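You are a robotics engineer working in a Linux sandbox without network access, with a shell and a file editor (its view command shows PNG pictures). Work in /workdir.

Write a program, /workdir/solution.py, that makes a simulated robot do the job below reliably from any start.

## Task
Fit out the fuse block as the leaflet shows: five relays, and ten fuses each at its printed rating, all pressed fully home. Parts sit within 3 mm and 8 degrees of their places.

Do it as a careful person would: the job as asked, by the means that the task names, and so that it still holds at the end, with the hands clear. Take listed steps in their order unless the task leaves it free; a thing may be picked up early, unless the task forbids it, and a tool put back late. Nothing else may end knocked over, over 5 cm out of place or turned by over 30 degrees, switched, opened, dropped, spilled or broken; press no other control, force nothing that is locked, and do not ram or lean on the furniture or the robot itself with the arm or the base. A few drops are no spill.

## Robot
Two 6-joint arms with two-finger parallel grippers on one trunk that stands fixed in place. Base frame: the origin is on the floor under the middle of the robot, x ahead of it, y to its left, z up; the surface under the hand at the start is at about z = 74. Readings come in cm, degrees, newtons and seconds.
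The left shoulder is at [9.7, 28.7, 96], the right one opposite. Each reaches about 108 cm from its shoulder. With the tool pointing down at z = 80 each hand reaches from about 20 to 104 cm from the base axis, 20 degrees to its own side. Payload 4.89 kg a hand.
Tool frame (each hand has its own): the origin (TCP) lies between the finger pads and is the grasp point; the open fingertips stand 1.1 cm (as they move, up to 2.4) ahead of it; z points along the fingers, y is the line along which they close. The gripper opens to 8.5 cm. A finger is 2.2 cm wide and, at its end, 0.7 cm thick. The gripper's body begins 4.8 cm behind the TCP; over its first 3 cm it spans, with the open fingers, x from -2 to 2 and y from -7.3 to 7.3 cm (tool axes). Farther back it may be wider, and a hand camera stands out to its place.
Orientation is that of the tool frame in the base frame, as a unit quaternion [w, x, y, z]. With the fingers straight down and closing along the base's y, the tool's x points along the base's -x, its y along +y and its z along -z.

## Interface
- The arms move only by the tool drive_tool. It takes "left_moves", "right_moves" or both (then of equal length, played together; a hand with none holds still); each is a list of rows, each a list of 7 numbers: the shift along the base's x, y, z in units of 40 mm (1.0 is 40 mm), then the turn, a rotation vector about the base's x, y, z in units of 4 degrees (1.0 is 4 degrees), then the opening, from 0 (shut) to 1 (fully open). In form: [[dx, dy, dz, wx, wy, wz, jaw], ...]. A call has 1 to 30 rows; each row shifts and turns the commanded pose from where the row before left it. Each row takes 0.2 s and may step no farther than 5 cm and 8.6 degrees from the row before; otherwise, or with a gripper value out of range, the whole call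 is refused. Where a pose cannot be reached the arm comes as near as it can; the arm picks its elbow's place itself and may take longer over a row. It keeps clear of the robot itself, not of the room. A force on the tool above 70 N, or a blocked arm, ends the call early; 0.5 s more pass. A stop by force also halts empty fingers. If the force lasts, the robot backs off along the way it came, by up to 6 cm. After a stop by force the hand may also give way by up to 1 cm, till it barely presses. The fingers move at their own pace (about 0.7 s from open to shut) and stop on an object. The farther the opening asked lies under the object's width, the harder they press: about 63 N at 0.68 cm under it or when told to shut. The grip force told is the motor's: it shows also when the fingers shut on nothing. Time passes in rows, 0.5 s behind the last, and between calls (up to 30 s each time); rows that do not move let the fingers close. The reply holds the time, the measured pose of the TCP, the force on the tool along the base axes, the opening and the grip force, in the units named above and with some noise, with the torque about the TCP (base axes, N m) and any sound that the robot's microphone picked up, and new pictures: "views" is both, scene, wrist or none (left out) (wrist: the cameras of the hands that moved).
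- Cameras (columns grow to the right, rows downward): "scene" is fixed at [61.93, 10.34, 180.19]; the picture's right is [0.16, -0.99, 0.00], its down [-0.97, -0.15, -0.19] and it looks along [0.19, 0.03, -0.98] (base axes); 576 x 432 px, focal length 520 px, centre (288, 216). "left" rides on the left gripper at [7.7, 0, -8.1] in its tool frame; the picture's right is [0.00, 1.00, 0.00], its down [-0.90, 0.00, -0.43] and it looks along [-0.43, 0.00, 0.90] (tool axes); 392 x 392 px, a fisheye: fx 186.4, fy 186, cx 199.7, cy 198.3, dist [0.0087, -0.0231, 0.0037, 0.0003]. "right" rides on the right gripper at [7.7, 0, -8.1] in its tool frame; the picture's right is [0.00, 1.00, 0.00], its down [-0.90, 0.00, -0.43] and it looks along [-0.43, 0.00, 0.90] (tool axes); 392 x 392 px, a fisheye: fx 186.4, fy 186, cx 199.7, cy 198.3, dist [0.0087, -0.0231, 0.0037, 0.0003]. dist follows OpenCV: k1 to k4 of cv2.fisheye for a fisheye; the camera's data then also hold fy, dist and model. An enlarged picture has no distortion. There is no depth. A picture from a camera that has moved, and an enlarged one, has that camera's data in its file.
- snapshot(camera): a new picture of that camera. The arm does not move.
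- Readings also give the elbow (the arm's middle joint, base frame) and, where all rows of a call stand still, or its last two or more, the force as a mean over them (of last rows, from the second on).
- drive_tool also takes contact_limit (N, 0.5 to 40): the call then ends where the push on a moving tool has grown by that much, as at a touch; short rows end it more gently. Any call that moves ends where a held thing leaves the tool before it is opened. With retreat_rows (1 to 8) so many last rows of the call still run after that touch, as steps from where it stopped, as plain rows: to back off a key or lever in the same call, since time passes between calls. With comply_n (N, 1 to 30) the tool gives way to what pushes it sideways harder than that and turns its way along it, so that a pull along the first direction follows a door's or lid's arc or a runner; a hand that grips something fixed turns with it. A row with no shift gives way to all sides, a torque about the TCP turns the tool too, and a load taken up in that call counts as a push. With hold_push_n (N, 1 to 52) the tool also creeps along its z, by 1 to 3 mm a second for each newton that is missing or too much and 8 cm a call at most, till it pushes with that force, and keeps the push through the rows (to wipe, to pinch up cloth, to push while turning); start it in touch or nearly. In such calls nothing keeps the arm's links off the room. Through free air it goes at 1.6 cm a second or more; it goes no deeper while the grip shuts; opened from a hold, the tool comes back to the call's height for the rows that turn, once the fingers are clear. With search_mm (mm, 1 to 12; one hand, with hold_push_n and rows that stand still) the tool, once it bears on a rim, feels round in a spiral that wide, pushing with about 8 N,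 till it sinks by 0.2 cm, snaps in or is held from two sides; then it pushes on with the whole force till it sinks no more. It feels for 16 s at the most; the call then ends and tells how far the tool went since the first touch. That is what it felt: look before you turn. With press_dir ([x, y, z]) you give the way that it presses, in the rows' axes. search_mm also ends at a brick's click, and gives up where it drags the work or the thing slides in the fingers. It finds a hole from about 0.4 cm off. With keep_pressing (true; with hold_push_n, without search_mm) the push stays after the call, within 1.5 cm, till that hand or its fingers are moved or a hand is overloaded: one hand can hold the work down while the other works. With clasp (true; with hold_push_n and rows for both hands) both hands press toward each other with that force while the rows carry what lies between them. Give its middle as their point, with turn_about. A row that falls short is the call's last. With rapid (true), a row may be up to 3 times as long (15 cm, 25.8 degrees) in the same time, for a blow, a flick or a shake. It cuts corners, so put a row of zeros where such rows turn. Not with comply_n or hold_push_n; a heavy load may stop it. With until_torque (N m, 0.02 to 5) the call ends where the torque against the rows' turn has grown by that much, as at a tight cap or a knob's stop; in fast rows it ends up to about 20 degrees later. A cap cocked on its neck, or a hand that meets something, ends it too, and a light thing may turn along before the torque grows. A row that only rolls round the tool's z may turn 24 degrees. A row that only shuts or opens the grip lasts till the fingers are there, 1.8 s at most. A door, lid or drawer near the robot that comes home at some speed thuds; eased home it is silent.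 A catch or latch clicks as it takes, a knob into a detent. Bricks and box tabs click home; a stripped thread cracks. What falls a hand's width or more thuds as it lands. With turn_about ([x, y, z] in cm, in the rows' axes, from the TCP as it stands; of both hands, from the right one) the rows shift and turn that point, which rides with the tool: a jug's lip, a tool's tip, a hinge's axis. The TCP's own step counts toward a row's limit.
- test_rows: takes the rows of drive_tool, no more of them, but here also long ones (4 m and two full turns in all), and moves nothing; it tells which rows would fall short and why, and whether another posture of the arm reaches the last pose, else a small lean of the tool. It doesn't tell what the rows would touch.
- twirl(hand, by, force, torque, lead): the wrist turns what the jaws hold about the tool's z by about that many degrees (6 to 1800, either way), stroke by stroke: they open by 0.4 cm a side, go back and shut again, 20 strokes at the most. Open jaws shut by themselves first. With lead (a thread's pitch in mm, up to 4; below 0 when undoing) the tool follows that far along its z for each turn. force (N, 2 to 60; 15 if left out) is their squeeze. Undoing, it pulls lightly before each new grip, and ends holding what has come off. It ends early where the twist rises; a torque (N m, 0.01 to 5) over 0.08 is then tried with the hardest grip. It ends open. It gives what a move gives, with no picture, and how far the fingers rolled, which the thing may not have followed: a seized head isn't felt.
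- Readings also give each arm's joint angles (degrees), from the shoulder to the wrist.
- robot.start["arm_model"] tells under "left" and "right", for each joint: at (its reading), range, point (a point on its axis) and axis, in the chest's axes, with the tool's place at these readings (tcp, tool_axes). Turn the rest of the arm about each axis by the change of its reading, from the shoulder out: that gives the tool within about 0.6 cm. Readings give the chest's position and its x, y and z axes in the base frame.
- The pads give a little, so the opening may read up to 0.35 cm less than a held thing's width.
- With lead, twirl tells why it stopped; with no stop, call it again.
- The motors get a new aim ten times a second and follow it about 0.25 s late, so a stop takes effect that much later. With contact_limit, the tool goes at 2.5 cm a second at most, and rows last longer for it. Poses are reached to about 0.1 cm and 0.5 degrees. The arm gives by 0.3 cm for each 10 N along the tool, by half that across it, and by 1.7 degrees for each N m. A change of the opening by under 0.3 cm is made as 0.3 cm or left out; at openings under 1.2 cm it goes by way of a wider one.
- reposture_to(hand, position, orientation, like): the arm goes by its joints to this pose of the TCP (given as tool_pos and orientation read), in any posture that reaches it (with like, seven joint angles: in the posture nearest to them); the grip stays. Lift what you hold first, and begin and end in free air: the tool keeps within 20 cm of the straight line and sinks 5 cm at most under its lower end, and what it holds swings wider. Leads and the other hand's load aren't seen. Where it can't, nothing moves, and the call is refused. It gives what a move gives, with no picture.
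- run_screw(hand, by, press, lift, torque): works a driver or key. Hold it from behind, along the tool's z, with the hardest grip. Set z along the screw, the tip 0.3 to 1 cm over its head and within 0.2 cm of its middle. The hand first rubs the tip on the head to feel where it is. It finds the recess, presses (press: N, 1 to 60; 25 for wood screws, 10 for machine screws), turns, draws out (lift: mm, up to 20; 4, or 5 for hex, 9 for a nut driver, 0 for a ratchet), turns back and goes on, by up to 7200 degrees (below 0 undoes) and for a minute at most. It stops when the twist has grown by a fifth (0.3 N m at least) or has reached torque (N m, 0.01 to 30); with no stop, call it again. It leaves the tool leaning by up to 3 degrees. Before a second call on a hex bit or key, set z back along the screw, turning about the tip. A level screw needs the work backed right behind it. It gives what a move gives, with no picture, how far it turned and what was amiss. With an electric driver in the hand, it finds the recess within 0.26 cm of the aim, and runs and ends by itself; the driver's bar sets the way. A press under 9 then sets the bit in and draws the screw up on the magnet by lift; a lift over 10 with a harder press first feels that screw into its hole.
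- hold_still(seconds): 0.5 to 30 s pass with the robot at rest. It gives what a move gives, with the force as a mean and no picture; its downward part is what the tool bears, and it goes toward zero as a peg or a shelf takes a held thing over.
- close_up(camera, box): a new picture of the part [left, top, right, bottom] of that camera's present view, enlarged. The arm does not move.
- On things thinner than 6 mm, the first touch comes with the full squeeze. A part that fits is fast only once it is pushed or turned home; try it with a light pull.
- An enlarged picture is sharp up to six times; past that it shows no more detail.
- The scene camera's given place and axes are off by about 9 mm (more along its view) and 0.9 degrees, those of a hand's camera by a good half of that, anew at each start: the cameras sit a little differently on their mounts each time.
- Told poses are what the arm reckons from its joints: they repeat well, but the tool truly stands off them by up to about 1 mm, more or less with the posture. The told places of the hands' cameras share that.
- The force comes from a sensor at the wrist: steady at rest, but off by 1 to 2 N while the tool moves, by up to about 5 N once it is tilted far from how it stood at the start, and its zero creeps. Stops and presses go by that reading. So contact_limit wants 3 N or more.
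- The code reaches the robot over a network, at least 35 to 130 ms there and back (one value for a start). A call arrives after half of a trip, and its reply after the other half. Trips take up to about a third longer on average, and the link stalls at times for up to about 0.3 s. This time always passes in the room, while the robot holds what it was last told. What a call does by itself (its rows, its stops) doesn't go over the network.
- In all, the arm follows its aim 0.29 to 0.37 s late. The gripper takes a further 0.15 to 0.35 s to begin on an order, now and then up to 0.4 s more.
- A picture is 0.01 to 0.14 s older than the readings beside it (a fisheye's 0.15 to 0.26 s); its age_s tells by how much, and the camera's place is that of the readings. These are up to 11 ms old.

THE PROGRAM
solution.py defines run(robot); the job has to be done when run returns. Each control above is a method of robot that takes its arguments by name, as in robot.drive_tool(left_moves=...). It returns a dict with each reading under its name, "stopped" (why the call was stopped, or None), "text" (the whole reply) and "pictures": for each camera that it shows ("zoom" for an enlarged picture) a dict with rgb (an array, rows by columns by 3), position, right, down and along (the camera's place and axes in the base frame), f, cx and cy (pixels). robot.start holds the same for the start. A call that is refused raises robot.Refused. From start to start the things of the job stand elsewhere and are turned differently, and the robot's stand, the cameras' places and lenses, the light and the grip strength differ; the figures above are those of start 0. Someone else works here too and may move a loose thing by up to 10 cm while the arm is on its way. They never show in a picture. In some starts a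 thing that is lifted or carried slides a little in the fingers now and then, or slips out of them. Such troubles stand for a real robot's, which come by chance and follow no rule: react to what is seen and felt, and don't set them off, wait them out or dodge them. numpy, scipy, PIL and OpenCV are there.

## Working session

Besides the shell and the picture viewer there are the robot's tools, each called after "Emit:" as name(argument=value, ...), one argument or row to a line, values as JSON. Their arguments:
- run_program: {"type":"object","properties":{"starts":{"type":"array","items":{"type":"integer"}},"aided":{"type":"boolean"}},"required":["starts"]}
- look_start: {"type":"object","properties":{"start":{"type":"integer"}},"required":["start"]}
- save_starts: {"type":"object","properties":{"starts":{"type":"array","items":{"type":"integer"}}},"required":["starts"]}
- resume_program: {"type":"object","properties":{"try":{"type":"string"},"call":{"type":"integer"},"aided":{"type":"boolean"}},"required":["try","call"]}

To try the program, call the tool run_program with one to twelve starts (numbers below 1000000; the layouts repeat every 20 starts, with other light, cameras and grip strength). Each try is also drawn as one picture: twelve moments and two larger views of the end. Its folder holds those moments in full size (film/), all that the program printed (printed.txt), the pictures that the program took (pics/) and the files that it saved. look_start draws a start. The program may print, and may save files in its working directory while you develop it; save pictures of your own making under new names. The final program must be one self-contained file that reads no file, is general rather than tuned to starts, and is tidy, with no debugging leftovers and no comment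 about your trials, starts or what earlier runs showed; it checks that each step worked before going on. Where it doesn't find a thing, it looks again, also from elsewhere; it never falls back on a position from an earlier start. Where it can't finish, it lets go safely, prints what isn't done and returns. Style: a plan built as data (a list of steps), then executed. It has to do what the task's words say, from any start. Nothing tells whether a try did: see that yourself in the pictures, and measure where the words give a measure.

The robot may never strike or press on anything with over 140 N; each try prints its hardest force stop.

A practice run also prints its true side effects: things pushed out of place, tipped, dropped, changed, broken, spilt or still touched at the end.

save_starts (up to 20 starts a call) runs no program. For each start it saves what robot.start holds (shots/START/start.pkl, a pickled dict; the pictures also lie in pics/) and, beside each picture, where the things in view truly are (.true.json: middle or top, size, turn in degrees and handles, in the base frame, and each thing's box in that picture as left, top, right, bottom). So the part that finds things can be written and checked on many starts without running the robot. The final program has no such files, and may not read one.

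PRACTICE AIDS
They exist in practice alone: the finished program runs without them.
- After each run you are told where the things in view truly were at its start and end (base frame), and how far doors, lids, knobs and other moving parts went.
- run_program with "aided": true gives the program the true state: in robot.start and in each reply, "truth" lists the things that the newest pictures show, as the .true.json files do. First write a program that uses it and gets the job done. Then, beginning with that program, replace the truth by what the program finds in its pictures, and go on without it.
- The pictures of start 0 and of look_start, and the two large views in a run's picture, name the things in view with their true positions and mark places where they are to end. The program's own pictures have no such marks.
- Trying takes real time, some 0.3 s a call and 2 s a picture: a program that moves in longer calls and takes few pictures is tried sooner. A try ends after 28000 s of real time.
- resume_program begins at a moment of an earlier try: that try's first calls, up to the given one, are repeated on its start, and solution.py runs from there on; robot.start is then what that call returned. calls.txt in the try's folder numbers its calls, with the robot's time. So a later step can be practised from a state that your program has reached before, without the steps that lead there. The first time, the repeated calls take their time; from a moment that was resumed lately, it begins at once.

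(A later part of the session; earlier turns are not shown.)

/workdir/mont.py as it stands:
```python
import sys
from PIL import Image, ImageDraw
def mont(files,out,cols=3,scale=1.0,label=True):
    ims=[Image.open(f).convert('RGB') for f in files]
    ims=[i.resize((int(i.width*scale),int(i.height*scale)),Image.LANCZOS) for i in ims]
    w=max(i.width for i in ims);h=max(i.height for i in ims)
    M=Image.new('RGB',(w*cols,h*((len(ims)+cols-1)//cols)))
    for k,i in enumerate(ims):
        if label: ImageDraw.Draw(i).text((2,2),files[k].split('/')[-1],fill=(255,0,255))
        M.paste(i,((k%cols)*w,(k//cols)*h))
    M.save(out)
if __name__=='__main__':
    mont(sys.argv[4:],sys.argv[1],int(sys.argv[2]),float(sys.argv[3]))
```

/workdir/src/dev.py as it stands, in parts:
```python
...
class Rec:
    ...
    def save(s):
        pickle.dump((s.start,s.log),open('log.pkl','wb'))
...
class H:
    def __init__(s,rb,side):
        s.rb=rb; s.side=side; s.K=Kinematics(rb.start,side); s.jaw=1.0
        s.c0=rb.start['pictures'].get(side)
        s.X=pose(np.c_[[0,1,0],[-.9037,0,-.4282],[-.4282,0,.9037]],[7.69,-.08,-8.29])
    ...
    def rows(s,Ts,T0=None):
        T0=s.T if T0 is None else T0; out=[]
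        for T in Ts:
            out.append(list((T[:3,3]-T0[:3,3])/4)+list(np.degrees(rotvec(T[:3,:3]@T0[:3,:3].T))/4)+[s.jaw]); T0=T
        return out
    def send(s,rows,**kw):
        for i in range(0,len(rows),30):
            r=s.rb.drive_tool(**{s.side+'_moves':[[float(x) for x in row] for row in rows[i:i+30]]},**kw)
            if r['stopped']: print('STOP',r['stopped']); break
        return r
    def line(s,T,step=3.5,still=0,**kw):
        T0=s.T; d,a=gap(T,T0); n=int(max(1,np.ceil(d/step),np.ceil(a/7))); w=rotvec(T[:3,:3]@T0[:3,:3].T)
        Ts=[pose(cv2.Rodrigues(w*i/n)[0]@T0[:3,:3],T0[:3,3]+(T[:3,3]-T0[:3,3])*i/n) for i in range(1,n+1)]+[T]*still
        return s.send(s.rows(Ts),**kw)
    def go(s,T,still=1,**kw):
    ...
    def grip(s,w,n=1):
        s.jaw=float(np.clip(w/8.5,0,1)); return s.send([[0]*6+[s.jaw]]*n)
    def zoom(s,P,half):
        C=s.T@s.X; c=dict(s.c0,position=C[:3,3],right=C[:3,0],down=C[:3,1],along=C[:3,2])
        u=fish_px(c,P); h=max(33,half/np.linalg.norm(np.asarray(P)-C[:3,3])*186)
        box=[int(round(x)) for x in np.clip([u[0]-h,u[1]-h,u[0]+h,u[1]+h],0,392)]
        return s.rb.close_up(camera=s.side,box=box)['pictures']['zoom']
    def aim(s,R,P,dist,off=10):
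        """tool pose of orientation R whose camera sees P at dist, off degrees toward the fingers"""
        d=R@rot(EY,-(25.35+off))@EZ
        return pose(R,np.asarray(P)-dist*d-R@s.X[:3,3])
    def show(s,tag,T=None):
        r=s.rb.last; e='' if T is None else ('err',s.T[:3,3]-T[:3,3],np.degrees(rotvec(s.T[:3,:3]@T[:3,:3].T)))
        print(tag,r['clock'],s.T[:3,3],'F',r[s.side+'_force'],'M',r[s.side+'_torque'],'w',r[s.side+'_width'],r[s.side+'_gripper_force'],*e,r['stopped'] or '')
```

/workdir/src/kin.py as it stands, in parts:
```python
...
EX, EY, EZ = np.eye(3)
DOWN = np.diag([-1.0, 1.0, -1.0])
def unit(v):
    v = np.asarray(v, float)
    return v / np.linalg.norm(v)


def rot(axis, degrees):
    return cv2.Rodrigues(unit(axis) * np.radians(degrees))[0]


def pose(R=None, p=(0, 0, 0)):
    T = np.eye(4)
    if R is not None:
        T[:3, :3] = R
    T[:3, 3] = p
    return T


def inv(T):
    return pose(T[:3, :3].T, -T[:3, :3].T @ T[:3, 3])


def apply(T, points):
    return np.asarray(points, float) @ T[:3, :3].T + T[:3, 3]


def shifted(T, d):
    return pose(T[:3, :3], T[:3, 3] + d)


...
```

View /workdir/v/a.png

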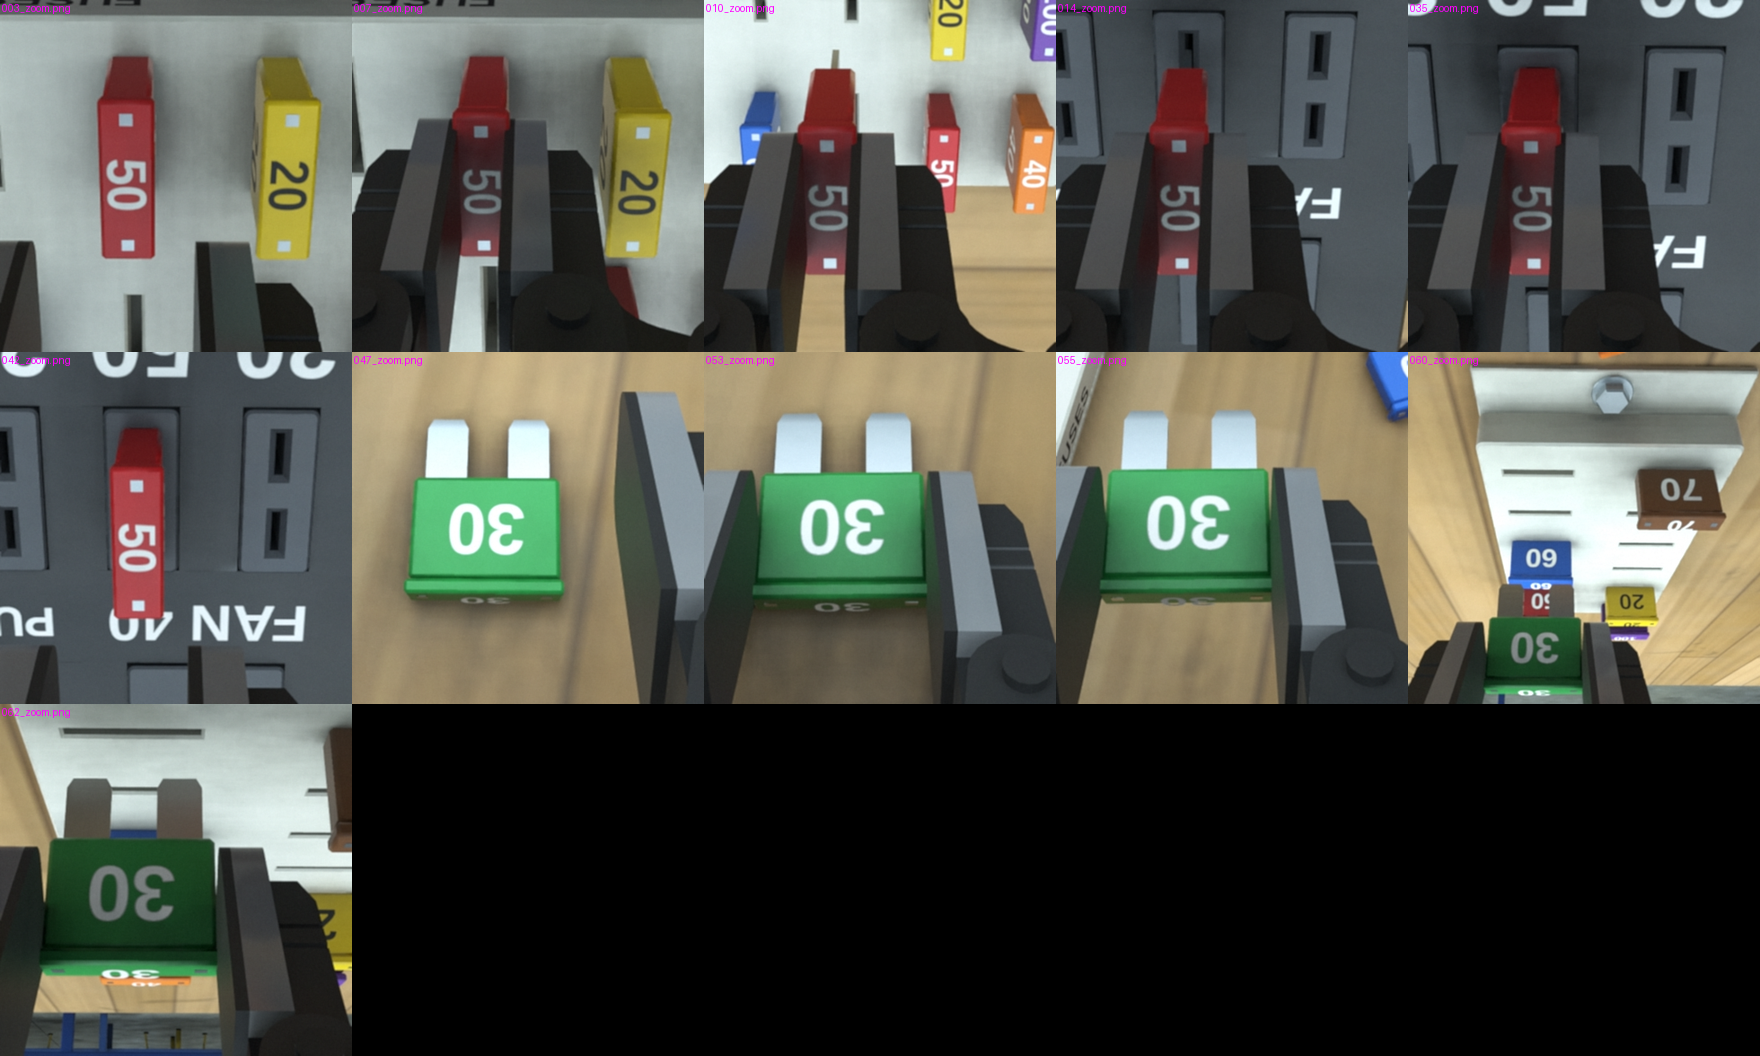

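```bash
cd /workdir
python3 - <<'EOF'
s=open('/workdir/src/dev.py').read()
s=s.replace("s.c0=rb.start['pictures'].get(side)","s.c0=rb.start['pictures'].get(side); s.cmd=s.T")
s=s.replace("T0=s.T if T0 is None else T0; out=[]","T0=s.cmd; out=[]")
s=s.replace("""            if r['stopped']: print('STOP',r['stopped']); break
""","""            for row in rows[i:i+30]: s.cmd=pose(cv2.Rodrigues(np.radians(4*np.array(row[3:6],float)))[0]@s.cmd[:3,:3],s.cmd[:3,3]+4*np.array(row[:3]))
            if r['stopped'] or 'hold_push_n' in kw: s.cmd=pose(s.cmd[:3,:3],s.T[:3,3])
            if r['stopped']: print('STOP',r['stopped'][:150]); break
""")
s=s.replace("T0=s.T; d,a","T0=s.cmd; d,a").replace("*e,r['stopped'] or '')","*e,r.get('heard',''))")
s+='''
def tip(w): return 1.1+np.sqrt(5.715**2-(w/2-.5)**2)-4.3
def at(Rm,p,w): return pose(Rm,np.array(p)-tip(w)*Rm[:,2])
'''
open('/workdir/src/dev.py','w').write(s)
EOF
cat > solution.py <<'EOF'
import sys; sys.path.insert(0,'/workdir/src')
from dev import *
def slant(z,a):
    tz=-z*np.cos(np.radians(a))-EZ*np.sin(np.radians(a)); ty=unit(np.cross(EZ,z)); tx=np.cross(ty,tz)
    if tx[2]<0: tx,ty=-tx,-ty
    return np.c_[tx,ty,tz]
def run(robot):
  rb=Rec(robot); L=H(rb,'left'); R=H(rb,'right')
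  def steps(h,d,n,tag):
      for i in range(n):
          h.send([list(np.array(d)/4)+[0,0,0,h.jaw],[0]*6+[h.jaw],[0]*6+[h.jaw]]); h.show(tag)
  try:
    A=pose(DOWN,[80,30,90]); 
    for d in ([0,0,3],[0,0,3],[0,0,3],[2,0,0],[2,0,0],[0,2,0],[0,0,.5],[0,0,.5],[0,0,.1],[0,0,.1]):
        L.line(shifted(A,d)); L.line(A); print(d,L.T[:3,3]-A[:3,3])
    # lying green fuse into the holder
    z=unit([-0.192,0.981,0]); Rm=slant(z,35); corner=np.array([77.39,37.25,74.05])+1.9*z
    T=at(Rm,corner+1.1*Rm[:,0],2.9); L.grip(4); L.go(shifted(T,[0,0,5])); L.line(T); L.show('at',T); L.grip(0); L.show('shut',T)
    G=inv(L.T)@pose(np.c_[Rm[:,1],np.cross(z,Rm[:,1]),z],[77.39,37.25,74.33])
    L.line(shifted(L.T,[0,0,8])); L.zoom(apply(L.T@G,[0,0,.5]),3); L.go(shifted(L.T,[0,0,6]))
    for s in (0,180):
        T=pose(rot(EZ,s),[88.87,27.65,75.65])@inv(G)
        if T[1,2]>0: break
    L.go(shifted(T,[0,0,14])); L.line(shifted(T,[0,0,1.6])); L.show('over',T); L.zoom(apply(L.T@G,[0,0,0]),3)
    steps(L,[0,0,-.25],6,'in'); L.zoom(apply(L.T@G,[0,0,0]),3); L.grip(4.2); L.line(shifted(L.cmd,[0,-3,4])); L.zoom([88.9,27.7,77],3)
    L.go(pose(DOWN,[60,40,100]))
    # relays stood on the bench
    for name,o,z,H_,spot in (('grey',[73.078,-1.788,75.38],unit([.824,.567,0]),2.6,[62,-20]),('fl',[97.16,-10.94,75.5],unit([-.817,-.575,0]),3.2,[62,-30])):
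        o=np.array(o)
        if name=='grey':
            # turn it first
            ty=unit(np.cross(EZ,z)); Rm=np.c_[np.cross(ty,-EZ),ty,-EZ]
            if Rm[0,0]>0: Rm=Rm@rot(EZ,180)
            T=at(Rm,o+1.3*z-.5*EZ,2.8); R.grip(4.5); R.go(shifted(T,[0,0,6])); R.line(T); R.grip(0); R.show('shut',T); R.zoom(o,3); R.line(shifted(T,[0,0,5]))
            M=pose(rot(EZ,-125),[68,-10,o[2]+.1])@pose(None,-o); T=M@T; R.go(shifted(T,[0,0,4])); R.line(T); R.show('down',T); R.grip(4.5); R.line(shifted(T,[0,0,7]))
            o=apply(M,o)-.1*EZ; z=M[:3,:3]@z; R.zoom(o,3)
        Rm=slant(z,38); T=at(Rm,o+(H_-1.7)*z-.2*EZ+.3*Rm[:,0],2.8); R.grip(4.6); R.go(shifted(T,[0,0,14])); R.line(shifted(T,[0,0,4])); R.line(T); R.show('at',T); R.grip(0); R.show('shut',T); R.zoom(o,3)
        G=inv(R.T)@pose(np.c_[Rm[:,1],np.cross(z,Rm[:,1]),z],o)
        R.line(shifted(T,[0,0,15])); R.zoom(apply(R.T@G,[0,0,1]),3)
        for s in range(0,360,30):
            T=pose(rot(EZ,s),spot+[75.1])@inv(G)
            if T[1,2]>.55: break
        R.go(shifted(T,[0,0,15])); R.line(shifted(T,[0,0,.6])); R.zoom(apply(R.T@G,[0,0,1]),3); R.line(shifted(T,[0,0,-.4]),step=.1,contact_limit=3); R.show('touch',T)
        R.grip(4.6); R.line(shifted(R.cmd,[0,-3,5])); R.zoom(spot+[76.5],3)
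        R.go(R.aim(rot(EY,25)@DOWN,spot+[77],17,0)); R.zoom(spot+[77.5],2.5); R.go(R.aim(DOWN,spot+[77],17,10)); R.zoom(spot+[77.5],2.5)
    # black relay from the tray
    T=at(DOWN,[83.95,-24.16,78.35-1.5],2.8); R.grip(3.7); R.go(shifted(T,[0,0,6])); R.line(T); R.show('at',T); R.grip(0); R.zoom([84,-24.2,77],3); R.line(shifted(T,[0,0,.5])); R.show('lift'); R.line(shifted(T,[0,0,9]))
    T=at(DOWN,[89.83,5.04-10.4,78.4+2.6-1.5],2.8); R.go(shifted(T,[0,0,4])); R.line(shifted(T,[0,0,1.5])); R.show('over',T); R.zoom([89.8,-5.4,80.5],3)
    steps(R,[0,0,-.3],3,'in')
    R.send([[0]*6+[0]]*15,hold_push_n=45); R.show('push',T); print(rb.last['text'][-400:])
    R.grip(3.7); R.show('open',T); R.line(shifted(R.T,[0,0,6])); R.zoom([89.8,-5.4,80],3)
  finally: rb.save()
EOF
```

```text
(no output)
```

Emit:
run_program(
  starts=[0],
)

```text
start 0: the program crashed; ended at 135 s after 98 calls; force stops 0; side effects: fp relay4 is still touched; picture: runs/006_start0/film.png
truly, at the start (base frame, cm): green fuse middle [101.3, 37.6, 74.4], turned -3.0 degrees; red fuse middle [84.0, 35.5, 76.2], turned -90.0 degrees; yellow fuse middle [96.8, 24.1, 74.4], turned -67.0 degrees; blue fuse middle [72.3, 29.4, 74.4], turned -61.0 degrees; orange fuse middle [89.0, 40.7, 76.2], turned -90.0 degrees; yellow fuse middle [84.0, 38.1, 76.2], turned -90.0 degrees; green fuse middle [77.4, 37.7, 74.4], turned -79.0 degrees; orange fuse middle [86.3, 21.5, 74.7], turned 90.0 degrees; blue fuse middle [89.0, 32.9, 76.2], turned -90.0 degrees; red fuse middle [89.0, 38.1, 76.2], turned -90.0 degrees; black relay middle [96.1, -20.4, 75.4], turned 59.0 degrees; blue relay middle [84.0, -29.2, 76.5], turned -90.0 degrees; round flasher relay middle [96.3, -11.6, 75.5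], turned -145.0 degrees; grey relay middle [73.7, -1.4, 75.4], turned -145.0 degrees; black relay middle [84.0, -24.2, 76.5], turned -90.0 degrees; purple fuse middle [84.0, 40.7, 76.2], turned -90.0 degrees
truly, at the end (base frame, cm): green fuse middle [101.3, 37.6, 74.4], turned -3.0 degrees; red fuse middle [84.0, 35.5, 76.2], turned -90.0 degrees; yellow fuse middle [96.8, 24.1, 74.4], turned -67.0 degrees; blue fuse middle [72.3, 29.4, 74.4], turned -61.0 degrees; orange fuse middle [89.0, 40.7, 76.2], turned -90.0 degrees; yellow fuse middle [84.0, 38.1, 76.2], turned -90.0 degrees; green fuse middle [88.9, 27.7, 76.2], turned -90.0 degrees; orange fuse middle [86.3, 21.5, 74.7], turned 90.0 degrees; blue fuse middle [89.0, 32.9, 76.2], turned -90.0 degrees; red fuse middle [89.0, 38.1, 76.2], turned -90.0 degrees; black relay middle [96.1, -20.4, 75.4], turned 59.0 degrees; blue relay middle [84.0, -29.2, 76.5], turned -90.0 degrees; round flasher relay middle [61.9, -30.1, 76.1], turned -90.0 degrees; grey relay middle [62.0, -20.0, 75.8], turned -90.0 degrees; black relay middle [84.0, -24.2, 85.5], turned -90.0 degrees; purple fuse middle [84.0, 40.7, 76.2], turned -90.0 degrees
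25] F [1.6, -0.1, 1.0] M [-0.08, 0.15, 0.15] w 2.92 62.9 
in 43.0 [88.86 25.67 79.1 ] F [1.2, 0.3, 3.4] M [0.01, 0.17, 0.13] w 2.92 62.4 
shut 56.0 [74.12 -1.06 77.28] F [0.6, 0.4, -0.1] M [-0.06, 0.09, 0.0] w 2.81 62.6 err [-0.029 -0.009 -0.044] [-0.185 -0.177  0.272] 
down 62.6 [ 67.98 -11.29  77.44] F [0.9, -0.2, 0.5] M [0.03, 0.12, 0.02] w 2.81 62.5 err [-0.009  0.01   0.016] [-0.001 -0.162 -0.018] 
at 70.9 [ 67.97 -12.63  76.97] F [1.9, 0.5, 2.8] M [-0.33, 0.06, 0.15] w 4.56 0.0 err [-0.008  0.011  0.049] [ 0.006 -0.188 -0.255] 
shut 73.0 [ 67.97 -12.64  76.96] F [1.9, 0.8, 2.6] M [-0.34, 0.06, 0.14] w 2.81 63.1 err [-0.008  0.001  0.039] [ 0.006 -0.188 -0.255] 
STOP stopped in row 9 (right hand): the force on the tool changed by as much as was asked; the commanded pose now lies on the row's line, as far along as t
touch 85.0 [ 62.03 -21.52  77.7 ] F [1.8, -0.3, 1.6] M [-0.06, 0.1, 0.1] w 2.81 62.6 err [ 0.022  0.06  -0.04 ] [ 0.056 -0.052 -0.033] 
at 102.2 [ 94.51 -12.87  77.08] F [1.5, 0.2, 0.8] M [-0.05, 0.14, 0.06] w 4.64 0.1 err [ 0.    -0.065  0.039] [-0.242  0.03   0.113] 
shut 104.3 [ 94.51 -12.88  77.06] F [1.5, -0.2, 0.9] M [-0.01, 0.13, 0.08] w 2.92 62.9 err [ 0.    -0.075  0.019] [-0.242  0.03   0.113] 
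STOP stopped in row 8 (right hand): the force on the tool changed by as much as was asked; the commanded pose now lies on the row's line, as far along as t
touch 118.1 [ 61.95 -31.56  78.41] F [1.6, -0.2, 1.4] M [-0.04, 0.07, 0.09] w 2.92 62.6 err [0.011 0.    0.026] [ 0.038  0.164 -0.077] 
at 131.4 [ 83.88 -24.23  79.31] F [0.5, 0.5, 0.5] M [-0.08, 0.07, 0.01] w 3.67 0.0 err [-0.07  -0.07   0.016] [-0.229 -0.115  0.229] 
lift 134.1 [ 83.88 -24.25  79.77] F [-0.1, 0.6, -0.5] M [-0.08, -0.01, -0.01] w 2.81 62.6 
Traceback (most recent call last):
  File "solution.py", line 48, in run
    T=at(DOWN,[89.83,5.04-10.4,78.4+2.6-1.5],2.8); R.go(shifted(T,[0,0,4])); R.line(shifted(T,[0,0,1.5])); R.show('over',T); R.zoom([89.8,-5.4,80.5],3)
                                                   ~~~~^^^^^^^^^^^^^^^^^^^^
  File "/workdir/src/dev.py", line 49, in go
    q1,room=s.K.ik(T); assert room[0]>1,(q1,room)
                              ^^^^^^^^^
AssertionError: (array([[15.187, 80.032,  0.   , 80.032, 90.   , 15.187]]), array([-2.]))
```

```bash
cd /workdir; head -19 runs/006_start0/printed.txt | cut -c1-150;  python3 mont.py v/a.png 6 0.75 $(ls runs/006_start0/pics/*zoom.png)
```

```text
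[0, 0, 3] [ 0.   -0.04 -0.07]
[0, 0, 3] [ 0.03 -0.02 -0.06]
[0, 0, 3] [ 0.04 -0.03 -0.06]
[2, 0, 0] [ 0.   -0.03 -0.06]
[2, 0, 0] [ 0.   -0.01 -0.11]
[0, 2, 0] [ 0.   -0.03 -0.08]
[0, 0, 0.5] [ 0.   -0.02 -0.07]
[0, 0, 0.5] [-0.01 -0.03 -0.07]
[0, 0, 0.1] [-0.04 -0.01 -0.07]
[0, 0, 0.1] [-0.03 -0.01 -0.07]
at 25.8 [76.77 40.44 76.34] F [-0.9, 1.5, -0.5] M [-0.15, -0.04, 0.1] w 4.05 0.1 err [ 0.007 -0.013 -0.008] [ 0.02  -0.071  0.031] 
shut 27.1 [76.77 40.45 76.32] F [-1.0, 1.3, 0.0] M [-0.09, -0.04, 0.1] w 2.92 62.6 err [ 0.007 -0.003 -0.028] [ 0.02  -0.071  0.031] 
over 35.0 [88.84 25.65 80.43] F [1.7, -0.6, 0.7] M [0.02, 0.18, 0.15] w 2.92 62.2 err [-0.036 -0.01   1.52 ] [-0.033  0.084  0.175] 
in 36.4 [88.86 25.67 80.26] F [1.5, -1.0, 1.1] M [0.04, 0.14, 0.14] w 2.92 63.1 
in 37.7 [88.84 25.67 79.99] F [1.7, -0.3, 0.8] M [-0.03, 0.17, 0.15] w 2.92 62.5 
in 39.0 [88.85 25.67 79.77] F [1.5, -0.4, 1.1] M [-0.04, 0.16, 0.14] w 2.92 62.8 
in 40.4 [88.86 25.67 79.45] F [1.5, -0.6, 1.3] M [-0.03, 0.15, 0.13] w 2.92 62.6 
in 41.6 [88.86 25.65 79.25] F [1.6, -0.1, 1.0] M [-0.08, 0.15, 0.15] w 2.92 62.9 
in 43.0 [88.86 25.67 79.1 ] F [1.2, 0.3, 3.4] M [0.01, 0.17, 0.13] w 2.92 62.4 
```

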